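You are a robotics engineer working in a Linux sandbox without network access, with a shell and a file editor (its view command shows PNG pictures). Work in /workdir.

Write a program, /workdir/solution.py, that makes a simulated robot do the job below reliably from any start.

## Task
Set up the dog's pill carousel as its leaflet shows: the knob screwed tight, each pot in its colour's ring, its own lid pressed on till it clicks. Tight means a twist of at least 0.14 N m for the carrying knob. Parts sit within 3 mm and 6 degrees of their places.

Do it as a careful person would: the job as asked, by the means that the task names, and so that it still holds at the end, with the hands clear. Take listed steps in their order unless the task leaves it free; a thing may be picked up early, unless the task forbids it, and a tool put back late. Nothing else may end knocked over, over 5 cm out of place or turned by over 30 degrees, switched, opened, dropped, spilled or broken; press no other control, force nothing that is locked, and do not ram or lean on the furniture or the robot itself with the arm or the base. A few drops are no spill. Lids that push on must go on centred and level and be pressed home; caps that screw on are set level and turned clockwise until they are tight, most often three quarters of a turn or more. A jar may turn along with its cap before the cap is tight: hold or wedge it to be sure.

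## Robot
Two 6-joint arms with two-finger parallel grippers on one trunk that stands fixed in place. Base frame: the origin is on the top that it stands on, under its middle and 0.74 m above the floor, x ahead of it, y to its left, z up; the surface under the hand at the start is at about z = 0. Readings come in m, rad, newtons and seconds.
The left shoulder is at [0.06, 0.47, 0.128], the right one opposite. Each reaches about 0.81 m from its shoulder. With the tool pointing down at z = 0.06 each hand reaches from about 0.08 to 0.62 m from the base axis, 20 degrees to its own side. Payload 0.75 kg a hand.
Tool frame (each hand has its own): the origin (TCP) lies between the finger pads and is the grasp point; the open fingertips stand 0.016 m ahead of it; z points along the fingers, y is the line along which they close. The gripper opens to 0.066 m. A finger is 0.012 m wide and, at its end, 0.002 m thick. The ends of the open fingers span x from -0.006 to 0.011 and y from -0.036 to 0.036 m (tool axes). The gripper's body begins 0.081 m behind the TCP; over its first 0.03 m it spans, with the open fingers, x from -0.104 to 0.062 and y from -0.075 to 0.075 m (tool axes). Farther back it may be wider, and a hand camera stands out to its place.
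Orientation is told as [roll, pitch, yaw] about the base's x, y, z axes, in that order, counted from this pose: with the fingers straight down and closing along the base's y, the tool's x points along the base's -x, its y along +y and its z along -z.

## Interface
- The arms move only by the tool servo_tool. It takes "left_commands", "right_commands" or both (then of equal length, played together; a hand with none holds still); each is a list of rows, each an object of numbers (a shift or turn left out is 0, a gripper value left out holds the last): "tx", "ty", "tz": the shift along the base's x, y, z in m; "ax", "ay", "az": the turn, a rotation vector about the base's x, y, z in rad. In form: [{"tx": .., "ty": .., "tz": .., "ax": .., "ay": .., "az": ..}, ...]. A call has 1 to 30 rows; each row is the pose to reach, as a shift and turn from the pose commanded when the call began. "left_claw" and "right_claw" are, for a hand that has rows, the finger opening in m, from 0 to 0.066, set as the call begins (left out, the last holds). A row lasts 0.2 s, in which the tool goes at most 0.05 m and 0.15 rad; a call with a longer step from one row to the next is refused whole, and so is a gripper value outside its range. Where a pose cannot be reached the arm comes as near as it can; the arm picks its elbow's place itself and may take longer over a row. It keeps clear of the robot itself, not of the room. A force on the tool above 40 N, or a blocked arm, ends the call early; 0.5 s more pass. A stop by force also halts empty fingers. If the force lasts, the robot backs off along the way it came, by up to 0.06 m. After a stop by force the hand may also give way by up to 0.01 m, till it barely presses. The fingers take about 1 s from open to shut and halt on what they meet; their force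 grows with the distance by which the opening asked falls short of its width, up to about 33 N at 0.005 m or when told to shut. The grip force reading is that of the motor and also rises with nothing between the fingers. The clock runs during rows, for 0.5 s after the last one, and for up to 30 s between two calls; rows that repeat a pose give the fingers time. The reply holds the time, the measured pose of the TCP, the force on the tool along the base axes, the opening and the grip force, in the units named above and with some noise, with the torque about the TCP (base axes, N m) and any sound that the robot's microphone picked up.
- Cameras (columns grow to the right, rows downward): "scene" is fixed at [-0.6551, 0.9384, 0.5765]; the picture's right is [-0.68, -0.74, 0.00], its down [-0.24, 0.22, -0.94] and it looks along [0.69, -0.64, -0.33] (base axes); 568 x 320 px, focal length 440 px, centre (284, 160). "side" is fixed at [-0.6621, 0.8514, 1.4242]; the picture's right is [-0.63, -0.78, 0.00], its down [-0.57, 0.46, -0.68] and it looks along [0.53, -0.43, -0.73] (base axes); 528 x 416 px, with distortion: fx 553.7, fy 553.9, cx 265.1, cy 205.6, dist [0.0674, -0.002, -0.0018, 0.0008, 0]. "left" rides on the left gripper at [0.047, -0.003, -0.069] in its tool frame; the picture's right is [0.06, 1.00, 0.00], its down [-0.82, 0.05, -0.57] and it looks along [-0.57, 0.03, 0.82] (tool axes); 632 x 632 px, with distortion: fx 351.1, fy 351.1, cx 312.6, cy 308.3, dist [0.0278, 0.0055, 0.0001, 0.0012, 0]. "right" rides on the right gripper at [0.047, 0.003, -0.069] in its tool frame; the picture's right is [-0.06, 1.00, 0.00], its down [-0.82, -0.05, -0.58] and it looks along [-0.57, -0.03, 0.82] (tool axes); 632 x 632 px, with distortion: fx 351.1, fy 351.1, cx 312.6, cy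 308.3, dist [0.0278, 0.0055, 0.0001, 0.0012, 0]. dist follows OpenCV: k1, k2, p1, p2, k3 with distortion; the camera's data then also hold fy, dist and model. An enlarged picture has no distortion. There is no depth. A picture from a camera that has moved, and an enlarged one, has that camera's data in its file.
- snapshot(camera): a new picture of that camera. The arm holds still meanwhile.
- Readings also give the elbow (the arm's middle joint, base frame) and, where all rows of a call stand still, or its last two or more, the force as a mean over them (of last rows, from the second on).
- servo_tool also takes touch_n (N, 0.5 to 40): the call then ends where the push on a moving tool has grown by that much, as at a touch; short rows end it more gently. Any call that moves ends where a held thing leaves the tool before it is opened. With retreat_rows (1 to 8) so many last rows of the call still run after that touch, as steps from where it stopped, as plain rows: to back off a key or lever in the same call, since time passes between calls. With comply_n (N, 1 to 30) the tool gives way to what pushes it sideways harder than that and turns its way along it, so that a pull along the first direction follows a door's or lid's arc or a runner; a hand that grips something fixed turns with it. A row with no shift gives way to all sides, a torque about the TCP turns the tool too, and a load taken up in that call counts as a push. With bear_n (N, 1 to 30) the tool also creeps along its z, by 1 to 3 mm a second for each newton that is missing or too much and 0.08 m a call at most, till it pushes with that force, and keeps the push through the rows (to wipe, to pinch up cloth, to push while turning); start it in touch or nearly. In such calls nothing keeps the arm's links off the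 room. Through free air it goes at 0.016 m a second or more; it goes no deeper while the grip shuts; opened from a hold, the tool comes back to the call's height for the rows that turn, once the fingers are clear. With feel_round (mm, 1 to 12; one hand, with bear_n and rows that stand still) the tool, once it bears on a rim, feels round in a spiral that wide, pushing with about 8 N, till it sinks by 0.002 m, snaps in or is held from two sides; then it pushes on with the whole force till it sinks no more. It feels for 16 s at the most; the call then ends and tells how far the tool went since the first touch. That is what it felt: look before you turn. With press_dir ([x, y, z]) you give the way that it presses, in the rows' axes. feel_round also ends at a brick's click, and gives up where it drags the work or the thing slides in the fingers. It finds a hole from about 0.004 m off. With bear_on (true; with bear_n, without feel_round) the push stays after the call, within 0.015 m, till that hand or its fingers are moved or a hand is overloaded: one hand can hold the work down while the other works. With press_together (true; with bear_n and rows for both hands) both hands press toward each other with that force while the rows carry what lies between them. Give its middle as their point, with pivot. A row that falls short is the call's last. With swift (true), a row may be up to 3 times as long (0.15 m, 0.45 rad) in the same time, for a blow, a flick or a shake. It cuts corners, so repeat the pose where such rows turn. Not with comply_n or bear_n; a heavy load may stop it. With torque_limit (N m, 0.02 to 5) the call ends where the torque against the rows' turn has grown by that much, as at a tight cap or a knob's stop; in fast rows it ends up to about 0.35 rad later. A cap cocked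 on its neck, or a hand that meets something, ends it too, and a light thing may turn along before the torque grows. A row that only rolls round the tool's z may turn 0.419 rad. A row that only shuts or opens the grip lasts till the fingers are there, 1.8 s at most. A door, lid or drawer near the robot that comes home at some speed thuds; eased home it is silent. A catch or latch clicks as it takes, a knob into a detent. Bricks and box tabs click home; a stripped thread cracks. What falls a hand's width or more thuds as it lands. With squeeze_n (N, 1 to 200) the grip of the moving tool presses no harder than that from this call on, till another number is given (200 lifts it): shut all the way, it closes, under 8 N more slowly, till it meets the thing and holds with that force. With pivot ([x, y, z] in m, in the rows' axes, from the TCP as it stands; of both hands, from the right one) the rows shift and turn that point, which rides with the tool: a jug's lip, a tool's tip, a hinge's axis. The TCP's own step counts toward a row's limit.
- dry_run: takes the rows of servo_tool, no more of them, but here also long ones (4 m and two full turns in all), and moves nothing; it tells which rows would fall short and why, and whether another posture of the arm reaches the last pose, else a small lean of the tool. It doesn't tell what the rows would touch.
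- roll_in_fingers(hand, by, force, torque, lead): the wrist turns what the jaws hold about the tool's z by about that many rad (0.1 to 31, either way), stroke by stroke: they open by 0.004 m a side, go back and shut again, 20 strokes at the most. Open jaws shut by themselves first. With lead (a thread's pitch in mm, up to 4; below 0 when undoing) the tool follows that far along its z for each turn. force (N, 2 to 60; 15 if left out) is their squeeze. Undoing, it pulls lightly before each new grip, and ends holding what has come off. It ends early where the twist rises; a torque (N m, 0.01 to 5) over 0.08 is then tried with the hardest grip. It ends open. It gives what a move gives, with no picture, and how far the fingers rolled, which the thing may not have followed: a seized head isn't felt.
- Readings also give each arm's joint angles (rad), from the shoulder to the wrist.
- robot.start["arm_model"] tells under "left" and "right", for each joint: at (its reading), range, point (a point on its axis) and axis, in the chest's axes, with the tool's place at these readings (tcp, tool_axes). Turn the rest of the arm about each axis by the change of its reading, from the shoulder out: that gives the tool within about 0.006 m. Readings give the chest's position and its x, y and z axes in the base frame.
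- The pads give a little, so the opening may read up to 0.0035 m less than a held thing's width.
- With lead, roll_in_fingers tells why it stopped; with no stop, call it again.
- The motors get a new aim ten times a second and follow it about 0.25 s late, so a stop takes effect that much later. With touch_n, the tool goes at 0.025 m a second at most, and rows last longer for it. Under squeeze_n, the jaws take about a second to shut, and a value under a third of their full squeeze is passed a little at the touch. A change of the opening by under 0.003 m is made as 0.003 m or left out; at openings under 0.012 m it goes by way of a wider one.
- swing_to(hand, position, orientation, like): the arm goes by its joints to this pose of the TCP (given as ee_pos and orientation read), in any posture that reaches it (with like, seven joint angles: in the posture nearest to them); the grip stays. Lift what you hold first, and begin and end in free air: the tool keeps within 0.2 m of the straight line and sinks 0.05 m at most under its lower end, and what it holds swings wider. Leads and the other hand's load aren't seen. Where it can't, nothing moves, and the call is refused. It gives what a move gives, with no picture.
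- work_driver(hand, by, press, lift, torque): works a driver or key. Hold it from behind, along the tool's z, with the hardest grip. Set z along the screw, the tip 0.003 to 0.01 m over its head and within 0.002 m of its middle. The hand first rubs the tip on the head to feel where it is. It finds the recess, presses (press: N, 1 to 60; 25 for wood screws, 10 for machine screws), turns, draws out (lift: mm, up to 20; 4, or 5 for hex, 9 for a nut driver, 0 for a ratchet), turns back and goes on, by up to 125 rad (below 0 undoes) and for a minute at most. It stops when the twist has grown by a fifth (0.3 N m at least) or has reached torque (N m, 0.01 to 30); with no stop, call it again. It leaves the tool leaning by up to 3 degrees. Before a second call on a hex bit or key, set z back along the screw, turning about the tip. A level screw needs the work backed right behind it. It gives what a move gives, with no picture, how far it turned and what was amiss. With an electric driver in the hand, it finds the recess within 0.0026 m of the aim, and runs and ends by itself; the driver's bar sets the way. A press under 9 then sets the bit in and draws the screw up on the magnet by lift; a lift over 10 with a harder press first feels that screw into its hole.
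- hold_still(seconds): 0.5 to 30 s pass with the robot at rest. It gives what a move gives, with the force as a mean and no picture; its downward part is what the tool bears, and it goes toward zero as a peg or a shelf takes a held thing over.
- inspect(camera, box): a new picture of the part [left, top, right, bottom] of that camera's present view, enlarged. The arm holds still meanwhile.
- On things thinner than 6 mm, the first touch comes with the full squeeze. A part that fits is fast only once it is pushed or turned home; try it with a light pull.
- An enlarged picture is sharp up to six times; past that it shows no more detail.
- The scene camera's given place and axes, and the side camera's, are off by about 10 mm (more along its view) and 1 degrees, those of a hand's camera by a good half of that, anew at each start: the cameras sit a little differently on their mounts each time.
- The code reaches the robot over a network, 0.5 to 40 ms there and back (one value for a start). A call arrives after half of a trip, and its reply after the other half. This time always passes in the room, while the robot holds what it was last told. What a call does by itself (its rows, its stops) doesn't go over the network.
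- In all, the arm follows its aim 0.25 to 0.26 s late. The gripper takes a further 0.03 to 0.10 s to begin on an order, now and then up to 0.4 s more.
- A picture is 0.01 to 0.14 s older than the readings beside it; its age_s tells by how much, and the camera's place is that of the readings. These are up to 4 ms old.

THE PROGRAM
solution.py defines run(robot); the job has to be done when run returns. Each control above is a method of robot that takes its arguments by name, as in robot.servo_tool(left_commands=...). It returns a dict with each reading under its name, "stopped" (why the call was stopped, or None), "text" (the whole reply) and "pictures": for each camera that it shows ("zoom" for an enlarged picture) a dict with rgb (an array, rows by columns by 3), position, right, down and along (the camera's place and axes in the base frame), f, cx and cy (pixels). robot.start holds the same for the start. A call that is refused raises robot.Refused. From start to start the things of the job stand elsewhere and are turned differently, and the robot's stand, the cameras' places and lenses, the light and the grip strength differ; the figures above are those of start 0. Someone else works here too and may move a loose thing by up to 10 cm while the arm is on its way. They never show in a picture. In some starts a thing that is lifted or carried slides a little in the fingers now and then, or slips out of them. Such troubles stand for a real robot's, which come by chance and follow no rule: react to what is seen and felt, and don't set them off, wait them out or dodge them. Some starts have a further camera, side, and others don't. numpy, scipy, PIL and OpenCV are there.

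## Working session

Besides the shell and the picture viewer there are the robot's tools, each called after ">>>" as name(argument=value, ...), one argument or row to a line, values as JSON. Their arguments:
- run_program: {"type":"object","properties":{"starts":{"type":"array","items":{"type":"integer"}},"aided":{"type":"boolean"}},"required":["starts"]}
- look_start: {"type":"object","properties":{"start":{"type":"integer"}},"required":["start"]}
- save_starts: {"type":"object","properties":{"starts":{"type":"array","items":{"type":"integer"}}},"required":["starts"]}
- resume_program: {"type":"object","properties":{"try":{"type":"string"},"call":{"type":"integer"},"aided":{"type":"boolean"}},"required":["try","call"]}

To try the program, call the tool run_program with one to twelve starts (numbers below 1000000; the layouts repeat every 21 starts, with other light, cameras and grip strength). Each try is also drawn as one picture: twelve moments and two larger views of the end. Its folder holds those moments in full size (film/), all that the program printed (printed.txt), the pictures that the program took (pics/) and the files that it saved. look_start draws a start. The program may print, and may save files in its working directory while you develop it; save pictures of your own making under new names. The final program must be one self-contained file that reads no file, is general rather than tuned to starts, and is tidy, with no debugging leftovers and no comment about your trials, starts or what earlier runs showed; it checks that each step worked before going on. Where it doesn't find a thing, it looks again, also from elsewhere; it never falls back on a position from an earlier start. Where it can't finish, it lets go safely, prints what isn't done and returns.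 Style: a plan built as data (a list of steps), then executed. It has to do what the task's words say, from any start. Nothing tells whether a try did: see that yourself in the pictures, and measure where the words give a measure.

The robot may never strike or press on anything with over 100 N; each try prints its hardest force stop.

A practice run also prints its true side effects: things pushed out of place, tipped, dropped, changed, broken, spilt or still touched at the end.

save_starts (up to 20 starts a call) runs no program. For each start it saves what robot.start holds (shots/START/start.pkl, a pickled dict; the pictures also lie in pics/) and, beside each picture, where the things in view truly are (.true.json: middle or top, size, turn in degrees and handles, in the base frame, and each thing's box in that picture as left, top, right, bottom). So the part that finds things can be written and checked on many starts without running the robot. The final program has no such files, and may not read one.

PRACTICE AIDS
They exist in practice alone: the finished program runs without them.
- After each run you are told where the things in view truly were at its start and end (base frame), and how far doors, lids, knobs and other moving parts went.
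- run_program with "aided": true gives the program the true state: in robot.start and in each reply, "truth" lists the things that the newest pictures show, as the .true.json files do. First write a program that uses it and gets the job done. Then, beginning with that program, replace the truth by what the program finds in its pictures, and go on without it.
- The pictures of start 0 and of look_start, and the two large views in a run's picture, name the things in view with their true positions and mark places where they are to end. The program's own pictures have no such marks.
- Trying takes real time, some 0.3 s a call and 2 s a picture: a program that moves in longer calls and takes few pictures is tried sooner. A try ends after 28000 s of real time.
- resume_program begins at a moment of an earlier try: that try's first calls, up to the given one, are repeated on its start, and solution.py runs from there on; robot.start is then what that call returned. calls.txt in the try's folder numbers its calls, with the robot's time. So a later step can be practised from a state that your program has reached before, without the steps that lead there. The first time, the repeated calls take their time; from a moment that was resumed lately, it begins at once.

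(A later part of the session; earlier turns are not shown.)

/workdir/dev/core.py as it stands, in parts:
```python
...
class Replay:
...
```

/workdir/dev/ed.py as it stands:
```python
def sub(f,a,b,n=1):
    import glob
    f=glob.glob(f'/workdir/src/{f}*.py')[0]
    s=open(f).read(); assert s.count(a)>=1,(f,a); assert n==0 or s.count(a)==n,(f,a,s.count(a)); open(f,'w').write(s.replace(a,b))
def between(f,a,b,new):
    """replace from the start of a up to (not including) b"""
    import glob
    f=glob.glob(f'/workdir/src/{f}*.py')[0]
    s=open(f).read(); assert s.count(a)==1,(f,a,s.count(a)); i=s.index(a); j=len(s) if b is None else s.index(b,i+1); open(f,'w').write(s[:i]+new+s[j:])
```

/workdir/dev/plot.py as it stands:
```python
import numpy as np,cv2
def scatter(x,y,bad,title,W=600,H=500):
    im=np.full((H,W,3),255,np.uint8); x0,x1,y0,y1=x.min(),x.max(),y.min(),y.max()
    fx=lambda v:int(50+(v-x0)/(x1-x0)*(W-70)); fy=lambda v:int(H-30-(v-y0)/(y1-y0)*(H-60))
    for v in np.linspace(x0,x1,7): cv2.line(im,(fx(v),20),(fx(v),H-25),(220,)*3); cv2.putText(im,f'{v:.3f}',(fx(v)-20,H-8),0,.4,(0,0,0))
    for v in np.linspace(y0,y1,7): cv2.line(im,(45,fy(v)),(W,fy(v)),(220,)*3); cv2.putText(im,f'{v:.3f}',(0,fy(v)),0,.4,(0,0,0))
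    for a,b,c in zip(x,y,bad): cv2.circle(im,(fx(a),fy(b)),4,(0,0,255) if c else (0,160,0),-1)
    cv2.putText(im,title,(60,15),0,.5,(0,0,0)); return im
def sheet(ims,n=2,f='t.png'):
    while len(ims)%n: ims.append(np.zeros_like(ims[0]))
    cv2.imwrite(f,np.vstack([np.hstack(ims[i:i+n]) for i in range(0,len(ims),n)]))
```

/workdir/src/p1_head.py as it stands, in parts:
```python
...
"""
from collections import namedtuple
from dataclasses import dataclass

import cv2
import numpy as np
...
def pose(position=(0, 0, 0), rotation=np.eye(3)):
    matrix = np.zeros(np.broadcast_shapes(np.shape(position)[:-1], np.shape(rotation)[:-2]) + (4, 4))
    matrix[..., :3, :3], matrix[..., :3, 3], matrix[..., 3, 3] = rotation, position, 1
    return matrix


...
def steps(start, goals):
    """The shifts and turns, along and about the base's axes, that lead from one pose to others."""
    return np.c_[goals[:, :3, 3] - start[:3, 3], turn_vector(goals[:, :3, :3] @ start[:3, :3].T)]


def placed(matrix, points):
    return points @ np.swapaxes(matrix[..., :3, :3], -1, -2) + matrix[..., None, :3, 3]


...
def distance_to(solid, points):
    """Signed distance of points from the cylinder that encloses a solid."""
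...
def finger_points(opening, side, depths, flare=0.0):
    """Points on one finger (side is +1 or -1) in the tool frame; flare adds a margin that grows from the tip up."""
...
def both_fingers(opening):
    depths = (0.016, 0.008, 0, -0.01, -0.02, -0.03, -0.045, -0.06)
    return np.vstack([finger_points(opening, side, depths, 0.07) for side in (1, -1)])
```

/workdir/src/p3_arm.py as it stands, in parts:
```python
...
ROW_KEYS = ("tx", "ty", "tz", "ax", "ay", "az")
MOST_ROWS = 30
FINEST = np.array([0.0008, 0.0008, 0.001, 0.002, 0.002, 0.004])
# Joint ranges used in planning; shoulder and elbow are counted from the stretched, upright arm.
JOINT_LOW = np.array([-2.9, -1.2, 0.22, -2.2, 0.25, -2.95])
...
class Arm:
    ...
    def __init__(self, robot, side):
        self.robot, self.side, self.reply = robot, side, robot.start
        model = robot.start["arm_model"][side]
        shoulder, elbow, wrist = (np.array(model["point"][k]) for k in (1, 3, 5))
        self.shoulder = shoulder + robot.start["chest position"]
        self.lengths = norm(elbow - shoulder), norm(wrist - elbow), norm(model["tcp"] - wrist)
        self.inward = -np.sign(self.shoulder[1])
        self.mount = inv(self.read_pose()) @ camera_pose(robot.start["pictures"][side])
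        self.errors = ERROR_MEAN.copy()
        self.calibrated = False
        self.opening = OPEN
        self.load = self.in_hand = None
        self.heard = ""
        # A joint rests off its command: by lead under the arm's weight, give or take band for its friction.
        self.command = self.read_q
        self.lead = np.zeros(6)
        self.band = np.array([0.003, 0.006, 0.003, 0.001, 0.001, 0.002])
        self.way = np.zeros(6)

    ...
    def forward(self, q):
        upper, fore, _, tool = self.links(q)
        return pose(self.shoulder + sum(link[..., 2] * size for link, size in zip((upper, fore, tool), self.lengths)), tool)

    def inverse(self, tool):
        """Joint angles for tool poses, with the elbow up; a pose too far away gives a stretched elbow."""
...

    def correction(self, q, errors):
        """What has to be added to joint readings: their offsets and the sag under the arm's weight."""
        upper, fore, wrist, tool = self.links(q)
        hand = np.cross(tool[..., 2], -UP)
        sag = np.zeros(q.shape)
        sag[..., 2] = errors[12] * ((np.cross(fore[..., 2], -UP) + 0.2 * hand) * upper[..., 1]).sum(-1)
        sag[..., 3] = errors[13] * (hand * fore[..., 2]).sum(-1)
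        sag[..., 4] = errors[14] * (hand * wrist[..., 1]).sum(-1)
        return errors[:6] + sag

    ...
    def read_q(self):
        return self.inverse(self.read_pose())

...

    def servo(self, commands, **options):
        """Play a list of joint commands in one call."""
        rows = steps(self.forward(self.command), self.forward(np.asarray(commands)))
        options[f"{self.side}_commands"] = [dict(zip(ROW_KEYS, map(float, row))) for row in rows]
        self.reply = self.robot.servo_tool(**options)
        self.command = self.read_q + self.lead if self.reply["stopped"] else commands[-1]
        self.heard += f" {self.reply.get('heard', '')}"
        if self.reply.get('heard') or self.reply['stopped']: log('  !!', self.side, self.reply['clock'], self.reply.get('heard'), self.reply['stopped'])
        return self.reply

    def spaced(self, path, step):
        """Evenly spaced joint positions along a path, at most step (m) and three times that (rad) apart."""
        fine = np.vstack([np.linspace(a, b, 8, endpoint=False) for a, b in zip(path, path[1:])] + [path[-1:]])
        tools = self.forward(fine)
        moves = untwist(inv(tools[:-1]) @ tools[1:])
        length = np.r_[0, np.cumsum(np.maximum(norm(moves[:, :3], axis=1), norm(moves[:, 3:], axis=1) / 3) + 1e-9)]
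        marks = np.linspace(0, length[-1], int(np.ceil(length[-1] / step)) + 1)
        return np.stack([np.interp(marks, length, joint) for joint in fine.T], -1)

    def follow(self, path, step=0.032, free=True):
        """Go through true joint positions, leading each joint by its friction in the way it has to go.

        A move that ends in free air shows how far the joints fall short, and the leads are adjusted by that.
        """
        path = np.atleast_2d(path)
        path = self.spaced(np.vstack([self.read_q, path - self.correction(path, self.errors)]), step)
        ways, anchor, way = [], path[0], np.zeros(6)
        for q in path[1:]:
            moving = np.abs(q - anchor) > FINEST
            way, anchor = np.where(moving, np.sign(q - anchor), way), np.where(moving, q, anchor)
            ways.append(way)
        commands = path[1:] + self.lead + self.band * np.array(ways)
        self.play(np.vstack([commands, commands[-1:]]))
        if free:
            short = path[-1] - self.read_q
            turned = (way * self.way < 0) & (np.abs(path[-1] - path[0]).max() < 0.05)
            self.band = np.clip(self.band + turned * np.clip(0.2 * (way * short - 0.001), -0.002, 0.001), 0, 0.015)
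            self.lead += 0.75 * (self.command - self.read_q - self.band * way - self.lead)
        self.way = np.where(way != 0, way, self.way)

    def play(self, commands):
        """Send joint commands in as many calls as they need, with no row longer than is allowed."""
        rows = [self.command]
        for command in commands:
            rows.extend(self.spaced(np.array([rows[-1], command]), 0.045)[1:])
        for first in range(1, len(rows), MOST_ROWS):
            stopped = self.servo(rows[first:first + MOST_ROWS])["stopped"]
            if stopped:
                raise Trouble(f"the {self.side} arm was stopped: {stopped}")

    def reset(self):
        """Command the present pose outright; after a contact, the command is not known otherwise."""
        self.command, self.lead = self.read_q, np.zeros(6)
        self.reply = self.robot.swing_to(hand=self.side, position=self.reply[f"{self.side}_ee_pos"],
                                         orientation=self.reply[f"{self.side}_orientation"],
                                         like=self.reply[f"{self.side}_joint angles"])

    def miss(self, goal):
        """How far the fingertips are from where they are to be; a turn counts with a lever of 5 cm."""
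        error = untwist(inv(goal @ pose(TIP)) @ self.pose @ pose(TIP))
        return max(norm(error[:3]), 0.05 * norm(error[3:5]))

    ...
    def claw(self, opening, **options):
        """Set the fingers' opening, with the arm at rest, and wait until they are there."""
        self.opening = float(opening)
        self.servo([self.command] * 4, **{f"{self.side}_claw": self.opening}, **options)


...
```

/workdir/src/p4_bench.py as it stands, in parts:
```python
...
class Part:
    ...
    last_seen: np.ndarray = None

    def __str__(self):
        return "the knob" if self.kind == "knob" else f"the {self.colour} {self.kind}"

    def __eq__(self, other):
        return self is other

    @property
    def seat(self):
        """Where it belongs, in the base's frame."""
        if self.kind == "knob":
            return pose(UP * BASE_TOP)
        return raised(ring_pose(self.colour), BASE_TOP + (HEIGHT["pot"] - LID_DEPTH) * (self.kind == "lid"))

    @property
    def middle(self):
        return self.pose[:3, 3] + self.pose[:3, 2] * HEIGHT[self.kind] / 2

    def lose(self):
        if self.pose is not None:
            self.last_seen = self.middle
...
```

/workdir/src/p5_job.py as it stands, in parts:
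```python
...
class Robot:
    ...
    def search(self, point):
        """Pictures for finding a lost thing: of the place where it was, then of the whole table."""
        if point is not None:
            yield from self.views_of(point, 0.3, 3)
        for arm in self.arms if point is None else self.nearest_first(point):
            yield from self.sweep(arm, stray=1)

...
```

>>> run_program(
  starts=[24],
)

```text
start 24: the program ran to its end; ended at 61 s after 1505 calls; force stops 0; side effects: none; picture: runs/027_start24/film.png
truly, at the start (base frame, m): pill carousel base middle [0.328, -0.071, 0.016], turned -88.0 degrees; day pot middle [0.125, 0.041, 0.017], turned 62.0 degrees; day pot middle [0.495, 0.204, 0.017], turned 25.0 degrees; day pot middle [0.354, 0.329, 0.017], turned -11.0 degrees; day pot middle [0.398, 0.212, 0.017], turned -47.0 degrees; day pot middle [0.224, 0.247, 0.017], turned 96.0 degrees; day pot middle [0.34, 0.124, 0.017], turned -87.0 degrees; day pot middle [0.423, 0.099, 0.017], turned -19.0 degrees; day lid middle [0.278, -0.304, 0.006], turned -177.0 degrees; day lid middle [0.488, -0.096, 0.006], turned 76.0 degrees; day lid middle [0.484, -0.32, 0.006], turned 155.0 degrees; day lid middle [0.464, -0.428, 0.006], turned 33.0 degrees; day lid middle [0.082, -0.286, 0.006], turned 142.0 degrees; day lid middle [0.136, -0.141, 0.006], turned -112.0 degrees; day lid middle [0.405, -0.283, 0.006], turned -51.0 degrees; carrying knob middle [0.216, -0.526, 0.017], turned 129.0 degrees
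truly, at the end (base frame, m): pill carousel base middle [0.328, -0.071, 0.016], turned -88.0 degrees; day pot middle [0.125, 0.041, 0.017], turned 62.0 degrees; day pot middle [0.495, 0.204, 0.017], turned 25.0 degrees; day pot middle [0.354, 0.329, 0.017], turned -11.0 degrees; day pot middle [0.398, 0.212, 0.017], turned -47.0 degrees; day pot middle [0.224, 0.247, 0.017], turned 96.0 degrees; day pot middle [0.34, 0.124, 0.017], turned -87.0 degrees; day pot middle [0.423, 0.099, 0.017], turned -19.0 degrees; day lid middle [0.278, -0.304, 0.006], turned -177.0 degrees; day lid middle [0.488, -0.096, 0.006], turned 76.0 degrees; day lid middle [0.484, -0.32, 0.006], turned 155.0 degrees; day lid middle [0.464, -0.428, 0.006], turned 33.0 degrees; day lid middle [0.082, -0.286, 0.006], turned 142.0 degrees; day lid middle [0.136, -0.141, 0.006], turned -112.0 degrees; day lid middle [0.405, -0.283, 0.006], turned -51.0 degrees; carrying knob middle [0.216, -0.526, 0.017], turned 129.0 degrees
```

```bash
cd /workdir/dev; cat > dry6.py <<'E'
from core import *
import re
from collections import Counter
out=[(0.066,q,t) for q,t in pickle.load(open('/workdir/runs/025_start24/dry.pkl','rb'))]+pickle.load(open('/workdir/runs/027_start24/dry.pkl','rb'))
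R=Job(Replay(24)); arm=R.arms[1]
print(Counter((o,'body' if "body" in t else 'ok' if 'every' in t else 'joint' if 'joint' in t else t) for o,q,t in out))
D=[(o,q,'body' in t,t) for o,q,t in out if 'body' in t or 'every' in t]
O=np.array([d[0] for d in D]);Q=np.array([d[1] for d in D]); bad=np.array([d[2] for d in D])
T=arm.forward(Q); T[:,:3,3]-=arm.shoulder*[1,1,0]
from scipy.optimize import minimize
def cl(x):
    out=[]
    for k,(px,py,z,r) in enumerate(x[3:].reshape(-1,4)):
        pts=np.zeros((len(T),2,3)); pts[...,0]=px; pts[...,2]=z; pts[...,1]=(py+(x[2]*(O-.066)/2 if k==1 else 0*O))[:,None]*[1,-1]
        p=placed(T,pts)
        out.append((np.sqrt((p[...,0]-x[0])**2+p[...,1]**2+np.maximum(p[...,2]-x[1],0)**2)-r).min(1))
    return np.min(out,0)
if __name__=='__main__':
  x0=np.array([0.012,0.04,.5,0.014,0.051,-0.068,0.13,0.,0.039,-0.001,0.123,-0.05,0.,-0.152,0.166])
  def loss(x):
    c=cl(x); return np.logaddexp(0,np.where(bad,c,-c)/0.0015).sum()+(((x-x0)/np.where(np.arange(len(x))==2,1,.04))**2).sum()
  best=min((minimize(loss,x0+np.random.default_rng(k).normal(0,.01,len(x0)),method='BFGS') for k in range(6)),key=lambda r:r.fun)
  c=cl(best.x); print(best.x.round(3),best.fun,((c<0)!=bad).sum(),'worst bad',np.sort(c[bad])[-16:].round(3),'worst ok',np.sort(c[~bad])[:16].round(3))
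  for i in np.argsort(-np.where(bad,c,-c))[:12]: print(O[i],Q[i].round(2),T[i,:3,3].round(3),c[i].round(3),D[i][3][28:110])
E
python dry6.py; python - <<'E'
import cv2,json,numpy as np
ims=[]
for n in (2,3,8,13,16):
  for m in range(n,100,21):
    try: t=json.load(open(f'/workdir/shots/{m}/pics/000_right.true.json'))['things']
    except: continue
    k=[x for x in t if 'knob' in x['name']]
    if k:
        im=cv2.imread(f'/workdir/shots/{m}/pics/000_right.png'); cv2.putText(im,f"{m} {k[0]['yaw']}",(10,30),0,1,(0,255,255),2); ims.append(cv2.resize(im,(420,420))); break
print(len(ims)); cv2.imwrite('t.png',np.hstack(ims))
E
```

```text
Counter({(0.066, 'ok'): 574, (0.026, 'ok'): 366, (0.066, 'body'): 334, (0.044, 'ok'): 313, (0.044, 'body'): 155, (0.026, 'body'): 104, (0.066, 'joint'): 92, (0.044, 'joint'): 32, (0.026, 'joint'): 30})
[ 0.006  0.039  1.32  -0.001  0.015 -0.092  0.164 -0.001  0.036 -0.037  0.141 -0.059 -0.01  -0.158  0.162] 365.2285325580388 127 worst bad [0.005 0.005 0.005 0.006 0.006 0.007 0.007 0.008 0.008 0.009 0.009 0.009 0.011 0.011 0.012 0.018] worst ok [-0.009 -0.009 -0.008 -0.008 -0.007 -0.007 -0.007 -0.007 -0.007 -0.006 -0.006 -0.005 -0.005 -0.005 -0.005 -0.005]
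0.026 [-0.74  0.17  2.39  0.54  1.11  2.17] [ 0.163 -0.025  0.02 ] 0.018  row 13, 14 (row 13: the arm would meet the robot's body; short by 0.008 m and 1.6
0.044 [-0.48 -0.01  2.45  0.67  1.01  0.54] [0.187 0.02  0.038] 0.012  row 14 (row 14: the arm would meet the robot's body; short by 0.005 m and 0.017 r
0.066 [-0.14  0.16  2.17 -0.26  1.67  2.91] [ 0.11  -0.066  0.098] 0.011  row 14 (row 14: the arm would meet the robot's body; short by 0.016 m and 0.105 r
0.026 [-1.12  0.09  2.4   0.39  1.06  1.78] [ 0.121 -0.099  0.019] 0.011  row 14 (row 14: the arm would meet the robot's body; short by 0.016 m and 3.124 r
0.044 [ 0.26  0.15  2.42 -0.69  1.19 -2.46] [ 0.152 -0.081  0.038] 0.009  row 14 (row 14: the arm would meet the robot's body; short by 0.01 m and 2.147 ra
0.066 [ 0.82 -0.    2.43  0.24  1.08  2.16] [0.057 0.122 0.024] -0.009 
0.066 [-0.81 -0.17  2.57  0.83  1.42  0.64] [0.154 0.049 0.095] -0.009 
0.066 [ 1.26  0.28  2.25 -0.16  1.31  0.66] [0.069 0.113 0.024] 0.009  row 14 (row 14: the arm would meet the robot's body; short by 0.006 m and 0.017 r
0.026 [ 2.03 -0.09  2.5  -0.5   0.88  2.12] [-0.004  0.176  0.026] 0.009  row 14 (row 14: the arm would meet the robot's body; short by 0.004 m and 0.017 r
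0.026 [ 0.99 -0.04  2.48 -0.49  0.83 -0.82] [0.151 0.104 0.019] 0.008  row 14 (row 14: the arm would meet the robot's body; short by 0.006 m and 0.017 r
0.044 [-0.13 -0.22  2.55  0.02  0.76 -1.75] [ 0.163 -0.018  0.022] -0.008 
0.044 [ 1.64  0.05  2.4  -0.24  1.16  1.27] [0.035 0.126 0.027] -0.008 
5
```

View /workdir/dev/t.png

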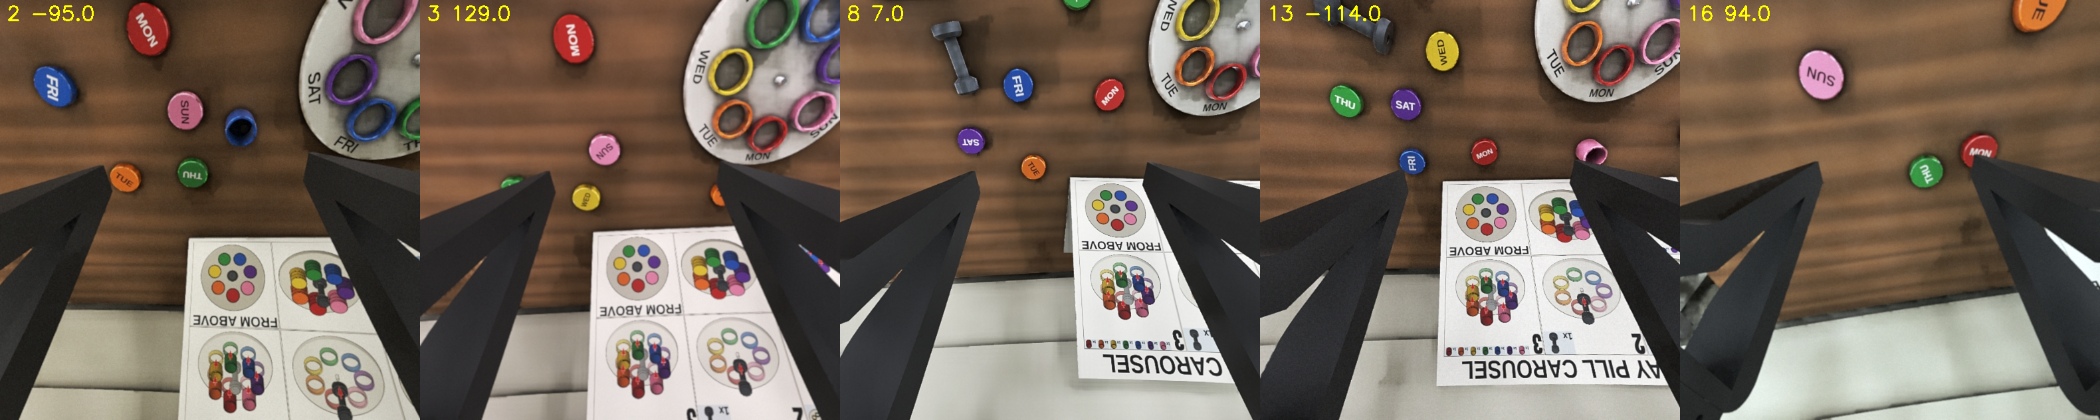

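```bash
cd /workdir/dev; cat > dry7.py <<'E'
from dry6 import *
keep=np.array([not b or float(re.search(r'and ([\d.]+) rad',t).group(1))<.3 for o,q,b,t in D]); T,O,Q,bad=T[keep],O[keep],Q[keep],bad[keep]
def cl(x,T=T,O=O):
    # foot: two discs (cylinders with rounded distance); hand: points with own margins
    x0,R1,H1,R2,H2=x[:5]; out=[]
    for k,(px,py,z,r) in enumerate(x[5:].reshape(-1,4)):
        pts=np.zeros((len(T),2,3)); pts[...,0]=px; pts[...,2]=z; pts[...,1]=(py+(O/2 if k<2 else 0*O))[:,None]*[1,-1]
        p=placed(T,pts); rr=np.hypot(p[...,0]-x0,p[...,1])
        d=np.minimum(np.hypot(np.maximum(rr-R1,0),np.maximum(p[...,2]-H1,0)),np.hypot(np.maximum(rr-R2,0),np.maximum(p[...,2]-H2,0)))
        out.append((d-r).min(1))
    return np.min(out,0)
if __name__=='__main__':
 for x0 in (np.array([0,.1,.02,.06,.1, 0,0,.01,.025, 0,.01,-.06,.05, 0,.05,-.09,.06, -.05,0,-.15,.08]),np.array([0,.1,.02,.06,.1, 0,0,.01,.025, 0,.01,-.06,.05, 0,.05,-.09,.06, -.05,0,-.15,.08,.04,0,-.1,.05])):
  def loss(x):
    c=cl(x); return np.logaddexp(0,np.where(bad,c,-c)/0.0015).sum()+(((x-x0)/.04)**2).sum()
  best=min((minimize(loss,x0+np.random.default_rng(k).normal(0,.012,len(x0)),method='BFGS') for k in range(6)),key=lambda r:r.fun)
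  c=cl(best.x); print(best.x.round(3),best.fun,((c<0)!=bad).sum(),'worst bad',np.sort(c[bad])[-16:].round(3),'worst ok',np.sort(c[~bad])[:16].round(3))
  for i in np.argsort(-np.where(bad,c,-c))[:6]: print(O[i],Q[i].round(2),T[i,:3,3].round(3),c[i].round(3))
E
time python dry7.py
```

```text
Counter({(0.066, 'ok'): 574, (0.026, 'ok'): 366, (0.066, 'body'): 334, (0.044, 'ok'): 313, (0.044, 'body'): 155, (0.026, 'body'): 104, (0.066, 'joint'): 92, (0.044, 'joint'): 32, (0.026, 'joint'): 30})
[ 0.006  0.097  0.017  0.1    0.082  0.002  0.001 -0.002  0.02  -0.001  0.001 -0.057  0.041 -0.001  0.018 -0.104  0.06  -0.124 -0.    -0.122  0.025] 257.28264895954845 100 worst bad [0.004 0.004 0.004 0.004 0.005 0.005 0.005 0.005 0.006 0.006 0.006 0.006 0.008 0.008 0.008 0.01 ] worst ok [-0.009 -0.008 -0.007 -0.007 -0.006 -0.006 -0.005 -0.005 -0.005 -0.004 -0.004 -0.004 -0.004 -0.003 -0.003 -0.003]
0.044 [-0.48 -0.01  2.45  0.67  1.01  0.54] [0.187 0.02  0.038] 0.01
0.044 [-0.13 -0.22  2.55  0.02  0.76 -1.75] [ 0.163 -0.018  0.022] -0.009
0.044 [ 1.85  0.09  2.49 -0.73  1.11  1.39] [0.081 0.148 0.032] 0.008
0.044 [ 1.62 -0.    2.36 -0.03  1.16  2.44] [-0.002  0.139  0.036] 0.008
0.026 [ 2.03 -0.09  2.5  -0.5   0.88  2.12] [-0.004  0.176  0.026] 0.008
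0.066 [ 0.82 -0.    2.43  0.24  1.08  2.16] [0.057 0.122 0.024] -0.008
[ 0.006  0.096  0.063  0.094  0.08   0.003 -0.001  0.006  0.02  -0.001  0.001 -0.053  0.047 -0.003  0.053 -0.113  0.052 -0.098  0.    -0.126  0.038  0.052 -0.    -0.089  0.022] 212.83150741006918 85 worst bad [0.002 0.003 0.003 0.003 0.003 0.004 0.004 0.004 0.004 0.005 0.005 0.005 0.005 0.006 0.006 0.01 ] worst ok [-0.009 -0.009 -0.008 -0.007 -0.006 -0.005 -0.005 -0.004 -0.004 -0.003 -0.003 -0.003 -0.003 -0.003 -0.003 -0.002]
0.066 [-0.09 -0.4   2.46 -0.38  1.11  1.72] [ 0.141 -0.079  0.081] 0.01
0.066 [ 0.82 -0.    2.43  0.24  1.08  2.16] [0.057 0.122 0.024] -0.009
0.044 [-0.13 -0.22  2.55  0.02  0.76 -1.75] [ 0.163 -0.018  0.022] -0.009
0.066 [ 1.24 -0.2   2.48  0.    0.86 -1.74] [0.054 0.159 0.033] -0.008
0.044 [ 1.64  0.05  2.4  -0.24  1.16  1.27] [0.035 0.126 0.027] -0.007
0.026 [-0.62 -0.2   2.51 -0.01  0.82  2.31] [ 0.132 -0.096  0.026] 0.006
real	1m49.700s
user	1m49.555s
sys	0m0.082s
```

```bash
cd /workdir/dev; cat > dry8.py <<'E'
from dry7 import *
from plot import *
P=np.array([placed(t,np.vstack([BODY_POINTS]+[finger_points(o,s,(0.016,0,-.03,-.06,-.08)) for s in(1,-1)])) for t,o in zip(T,O)])
def c(x):
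    rr=np.hypot(P[...,0]-x[0],P[...,1])
    d=np.hypot(np.maximum(rr-x[1],0),np.maximum(P[...,2]-x[2],0))-x[3]
    return d
def loss(x):
    d=c(x).min(1); return np.logaddexp(0,np.where(bad,d,-d)/0.0015).sum()
b=minimize(loss,[0,.097,.08,.02],method='Nelder-Mead'); d=c(b.x); k=d.argmin(1); d=d.min(1)
print(b.x.round(3),b.fun,((d<0)!=bad).sum(),'worst bad',np.sort(d[bad])[-16:].round(3),'worst ok',np.sort(d[~bad])[:16].round(3))
p=P[np.arange(len(P)),k]; m=np.abs(d)<.02; fin=k>=len(BODY_POINTS)
az=np.arctan2(p[:,1],p[:,0])
sheet([scatter(az[m&fin],d[m&fin],bad[m&fin],'finger az'),scatter(az[m&~fin],d[m&~fin],bad[m&~fin],'body az'),scatter(p[m&fin,2],d[m&fin],bad[m&fin],'finger z'),scatter(p[m&~fin,2],d[m&~fin],bad[m&~fin],'body z')])
E
python dry8.py
```

```text
Counter({(0.066, 'ok'): 574, (0.026, 'ok'): 366, (0.066, 'body'): 334, (0.044, 'ok'): 313, (0.044, 'body'): 155, (0.026, 'body'): 104, (0.066, 'joint'): 92, (0.044, 'joint'): 32, (0.026, 'joint'): 30})
[0.004 0.111 0.08  0.003] 429.4262988648658 164 worst bad [0.004 0.004 0.005 0.005 0.006 0.006 0.006 0.006 0.006 0.006 0.006 0.007 0.007 0.007 0.007 0.007] worst ok [-0.003 -0.003 -0.003 -0.003 -0.003 -0.003 -0.003 -0.003 -0.003 -0.003 -0.003 -0.003 -0.003 -0.003 -0.003 -0.003]
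```

View /workdir/dev/t.png

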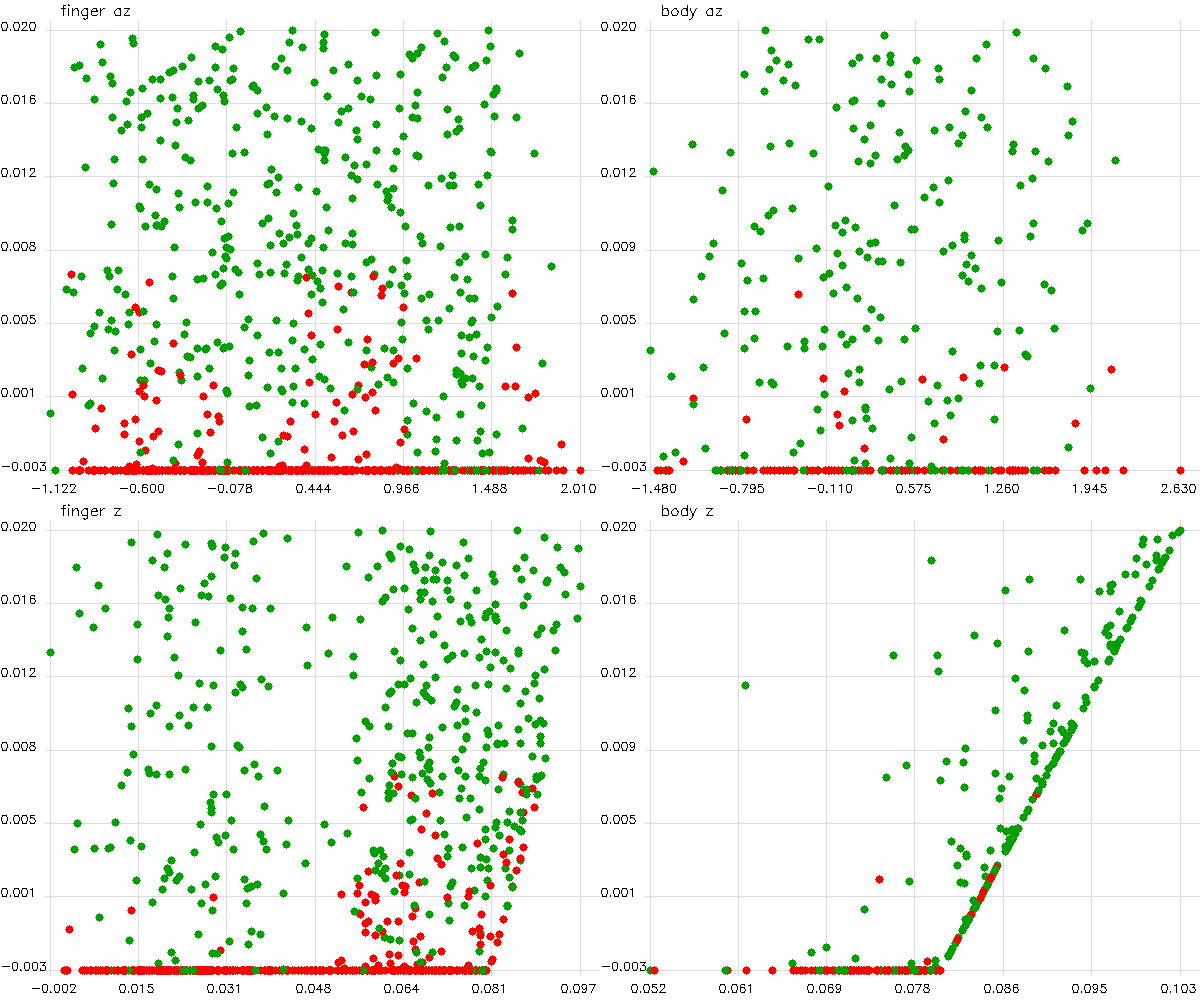

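```bash
cd /workdir; cp -r src src_bak_027; cd dev; cat > e1.py <<'E'
from ed import *
# ---------------- head
sub('p1','from collections import namedtuple\nfrom dataclasses import dataclass\n','from collections import namedtuple\nfrom contextlib import suppress\nfrom dataclasses import dataclass, field\n')
sub('p1','''    return np.vstack([finger_points(opening, side, depths, 0.07) for side in (1, -1)])
''','''    return np.vstack([finger_points(opening, side, depths, 0.07) for side in (1, -1)])


def lowest(tools, points):
    """The height of the lowest of these points of the hand, at each tool pose."""
    return placed(tools, points)[..., 2].min(-1)
''')
# ---------------- arm
sub('p3','''        self.inward = -np.sign(self.shoulder[1])
''','''        self.inward = -np.sign(self.shoulder[1])
        self.guard = Solid(pose(self.shoulder * [1, 1, 0] + [0.004, 0, 0]), [(-0.1, 0.111), (0.08, 0.111)], None)
''')
sub('p3','''        self.load = self.in_hand = None
''','''        self.load = self.in_hand = self.span = None
''')
sub('p3','''    def correction(self, q, errors):''','''    def guard_gap(self, tools, points):
        """How far these points of the hand stay from the zone round the arm's foot that the robot will not enter."""
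        return distance_to(self.guard, placed(self.forward(self.inverse(tools) - self.errors[:6]), points)).min(-1)

    def correction(self, q, errors):''')
sub('p3','''    @property
    def torque(self):''','''    @property
    def holding(self):
        return self.load is not None and self.width > self.span - 0.007

    @property
    def torque(self):''')
between('p3','    def servo(self, commands','    def spaced(','''    def servo(self, commands, **options):
        """Play a list of joint commands in one call. Returns why it ended early, or None."""
        rows = steps(self.forward(self.command), self.forward(np.asarray(commands)))
        options[f"{self.side}_commands"] = [dict(zip(ROW_KEYS, map(float, row))) for row in rows]
        self.reply = self.robot.servo_tool(**options)
        stopped = self.reply["stopped"] or next((why for key, why in self.reply.items() if "out of reach" in key), None)
        self.command = self.read_q + self.lead if stopped else commands[-1]
        self.heard += f" {self.reply.get('heard', '')}"
        if self.reply.get('heard') or stopped: log('  !!', self.side, self.reply['clock'], self.reply.get('heard'), str(stopped)[:110], self.read_q.round(2))
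        return stopped

''')
sub('p3','''            self.lead += 0.75 * (self.command - self.read_q - self.band * way - self.lead)
''','''            lead = self.command - self.read_q - self.band * way
            self.lead = np.clip(0.25 * self.lead + 0.75 * lead, -MOST_LEAD, MOST_LEAD)
            if np.abs(self.lead).max() > 0.035: log('  lead', self.lead.round(3))
''')
sub('p3','MOST_ROWS = 30\n','MOST_ROWS = 30\nMOST_LEAD = 0.06\n')
sub('p3','''            stopped = self.servo(rows[first:first + MOST_ROWS])["stopped"]''','''            stopped = self.servo(rows[first:first + MOST_ROWS])''')
between('p3','    def reset(self):','    def miss(','''    def reset(self):
        """Command the present pose outright; after a stop, the command is not known otherwise."""
        self.command = self.read_q + self.lead
        goal = self.forward(self.command)
        angles = Rotation.from_matrix(goal[:3, :3] @ FINGERS_DOWN).as_euler("xyz")
        with suppress(self.robot.Refused):
            self.reply = self.robot.swing_to(hand=self.side, position=goal[:3, 3].tolist(), orientation=angles.tolist(),
                                             like=self.reply[f"{self.side}_joint angles"])

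''')
sub('p3','''        self.opening = float(opening)
        self.servo([self.command] * 4, **{f"{self.side}_claw": self.opening}, **options)
''','''        if abs(opening - self.opening) > 0.001:
            self.opening = float(opening)
            self.servo([self.command] * 4, **{f"{self.side}_claw": self.opening}, **options)
''')
E
python e1.py; grep -n "felt" ../runs/021_start2[2456]/out.txt ../runs/019_start0/out.txt | cut -c1-120; grep -c "enter" ../runs/021_start2[2456]/out.txt ../runs/019_start0/out.txt; grep -h -B6 "felt" ../runs/021_start2[26]/out.txt | cut -c1-110 | head -70
```

```text
../runs/021_start24/out.txt:72:  felt [-1.3 -0.1 -0.4] [0.9, 2.2, 3.1]
../runs/021_start24/out.txt:240:  felt [-0.3  0.7  1.5] [-0.7, -1.0, 4.8]
../runs/021_start24/out.txt:328:  felt [-2.2  0.8  1.9] [2.9, 0.4, 6.1]
../runs/021_start24/out.txt:362:  felt [4.  6.4 1.4] [-4.6, -3.0, 5.0]
../runs/021_start24/out.txt:387:  felt [ 1.1 -3.7  9.3] [2.8, -4.8, 9.7]
../runs/021_start24/out.txt:394:  felt [-1.4 -2.4  9.2] [3.0, -7.0, 9.4]
../runs/021_start24/out.txt:402:  felt [ 1.2 -5.9 10.3] [1.9, -2.6, 8.8]
../runs/021_start24/out.txt:423:  felt [ 2.4 -5.3 10.6] [-0.4, -1.5, 8.0]
../runs/021_start24/out.txt:431:  felt [ 0.4 -7.8  9.5] [0.9, -5.3, 9.5]
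../runs/021_start24/out.txt:438:  felt [ 0.2 -5.2  9.8] [1.4, -6.1, 9.5]
../runs/021_start24/out.txt:459:  felt [-1.5 -1.  10.1] [2.1, -6.7, 9.8]
../runs/021_start24/out.txt:466:  felt [-2.7  2.1  9.2] [-3.6, 0.7, 6.1]
../runs/021_start24/out.txt:473:  felt [-0.7 -4.1  9.6] [1.2, -4.7, 8.8]
../runs/021_start24/out.txt:494:  felt [-1.3 -0.4 10.1] [2.9, -5.3, 10.9]
../runs/021_start24/out.txt:501:  felt [-1. -4. 10.] [2.7, -4.7, 8.9]
../runs/021_start24/out.txt:508:  felt [-0.4 -4.6 10.3] [-2.0, 1.9, 6.7]
../runs/021_start26/out.txt:52:  felt [-0.3 -0.2  9.9] [4.2, -5.8, 9.8]
../runs/021_start26/out.txt:118:  felt [ 0.3 -0.7  0.3] [3.8, -5.4, 5.0]
../runs/021_start26/out.txt:147:  felt [-0.8  1.2 -2.3] [0.5, 1.4, 1.8]
../runs/021_start22/out.txt:13
../runs/021_start24/out.txt:24
../runs/021_start25/out.txt:0
../runs/021_start26/out.txt:15
../runs/019_start0/out.txt:40
  over [ 0.5 -0.1 24.5]
  held 0.63 0.66 122 [  0.1   0.    0.6  -0.6 -11.   -0. ] 0.0294
  base 0.86 646 [-0.2  0.3  0.1  1.   0.3  0.2]
  over [-0.3  1.2 12.4]
  enter [ 1.  -1.7 12.3] [1.4, -2.0, -0.2]
  rest [ 1.6 -4.2 11.3] [1.1, -1.2, 5.7]
  felt [-0.3 -0.2  9.9] [4.2, -5.8, 9.8]
--
  held 1.0 1.0 50 [ 0.3 -0.3 -0.3 -0.3 -5.  -0. ] 0.034
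  base 0.64 573 [-0.   0.3  0.2 -0.6 -1.2 -0.5]
  over [-0.4 -0.  15.2]
  enter [ 0.7 -1.5 11.1] [-0.3, 0.3, 8.2]
  rest [ 0.7 -1.4 11. ] [-1.6, 1.9, 6.1]
  !! left 548.3 None stopped in row 4 (left hand): it sank and bears again, or is held from two sides; the com
  felt [ 0.3 -0.7  0.3] [3.8, -5.4, 5.0]
--
  held 0.28 0.51 53 [ -0.8  -1.2   0.5   0.1 -16.8  -0. ] 0.0347
  base 0.7 501 [-0.2  0.3  0.3  1.2  1.3 -0.5]
  over [-0.4  0.2 15.4]
  enter [-0.2 -0.  10.5] [2.1, 2.2, 1.1]
  rest [-0.6  0.3  8. ] [1.4, 4.3, 5.9]
  !! right 613.9 None stopped in row 4 (right hand): it sank and bears again, or is held from two sides; the c
  felt [-0.8  1.2 -2.3] [0.5, 1.4, 1.8]
```

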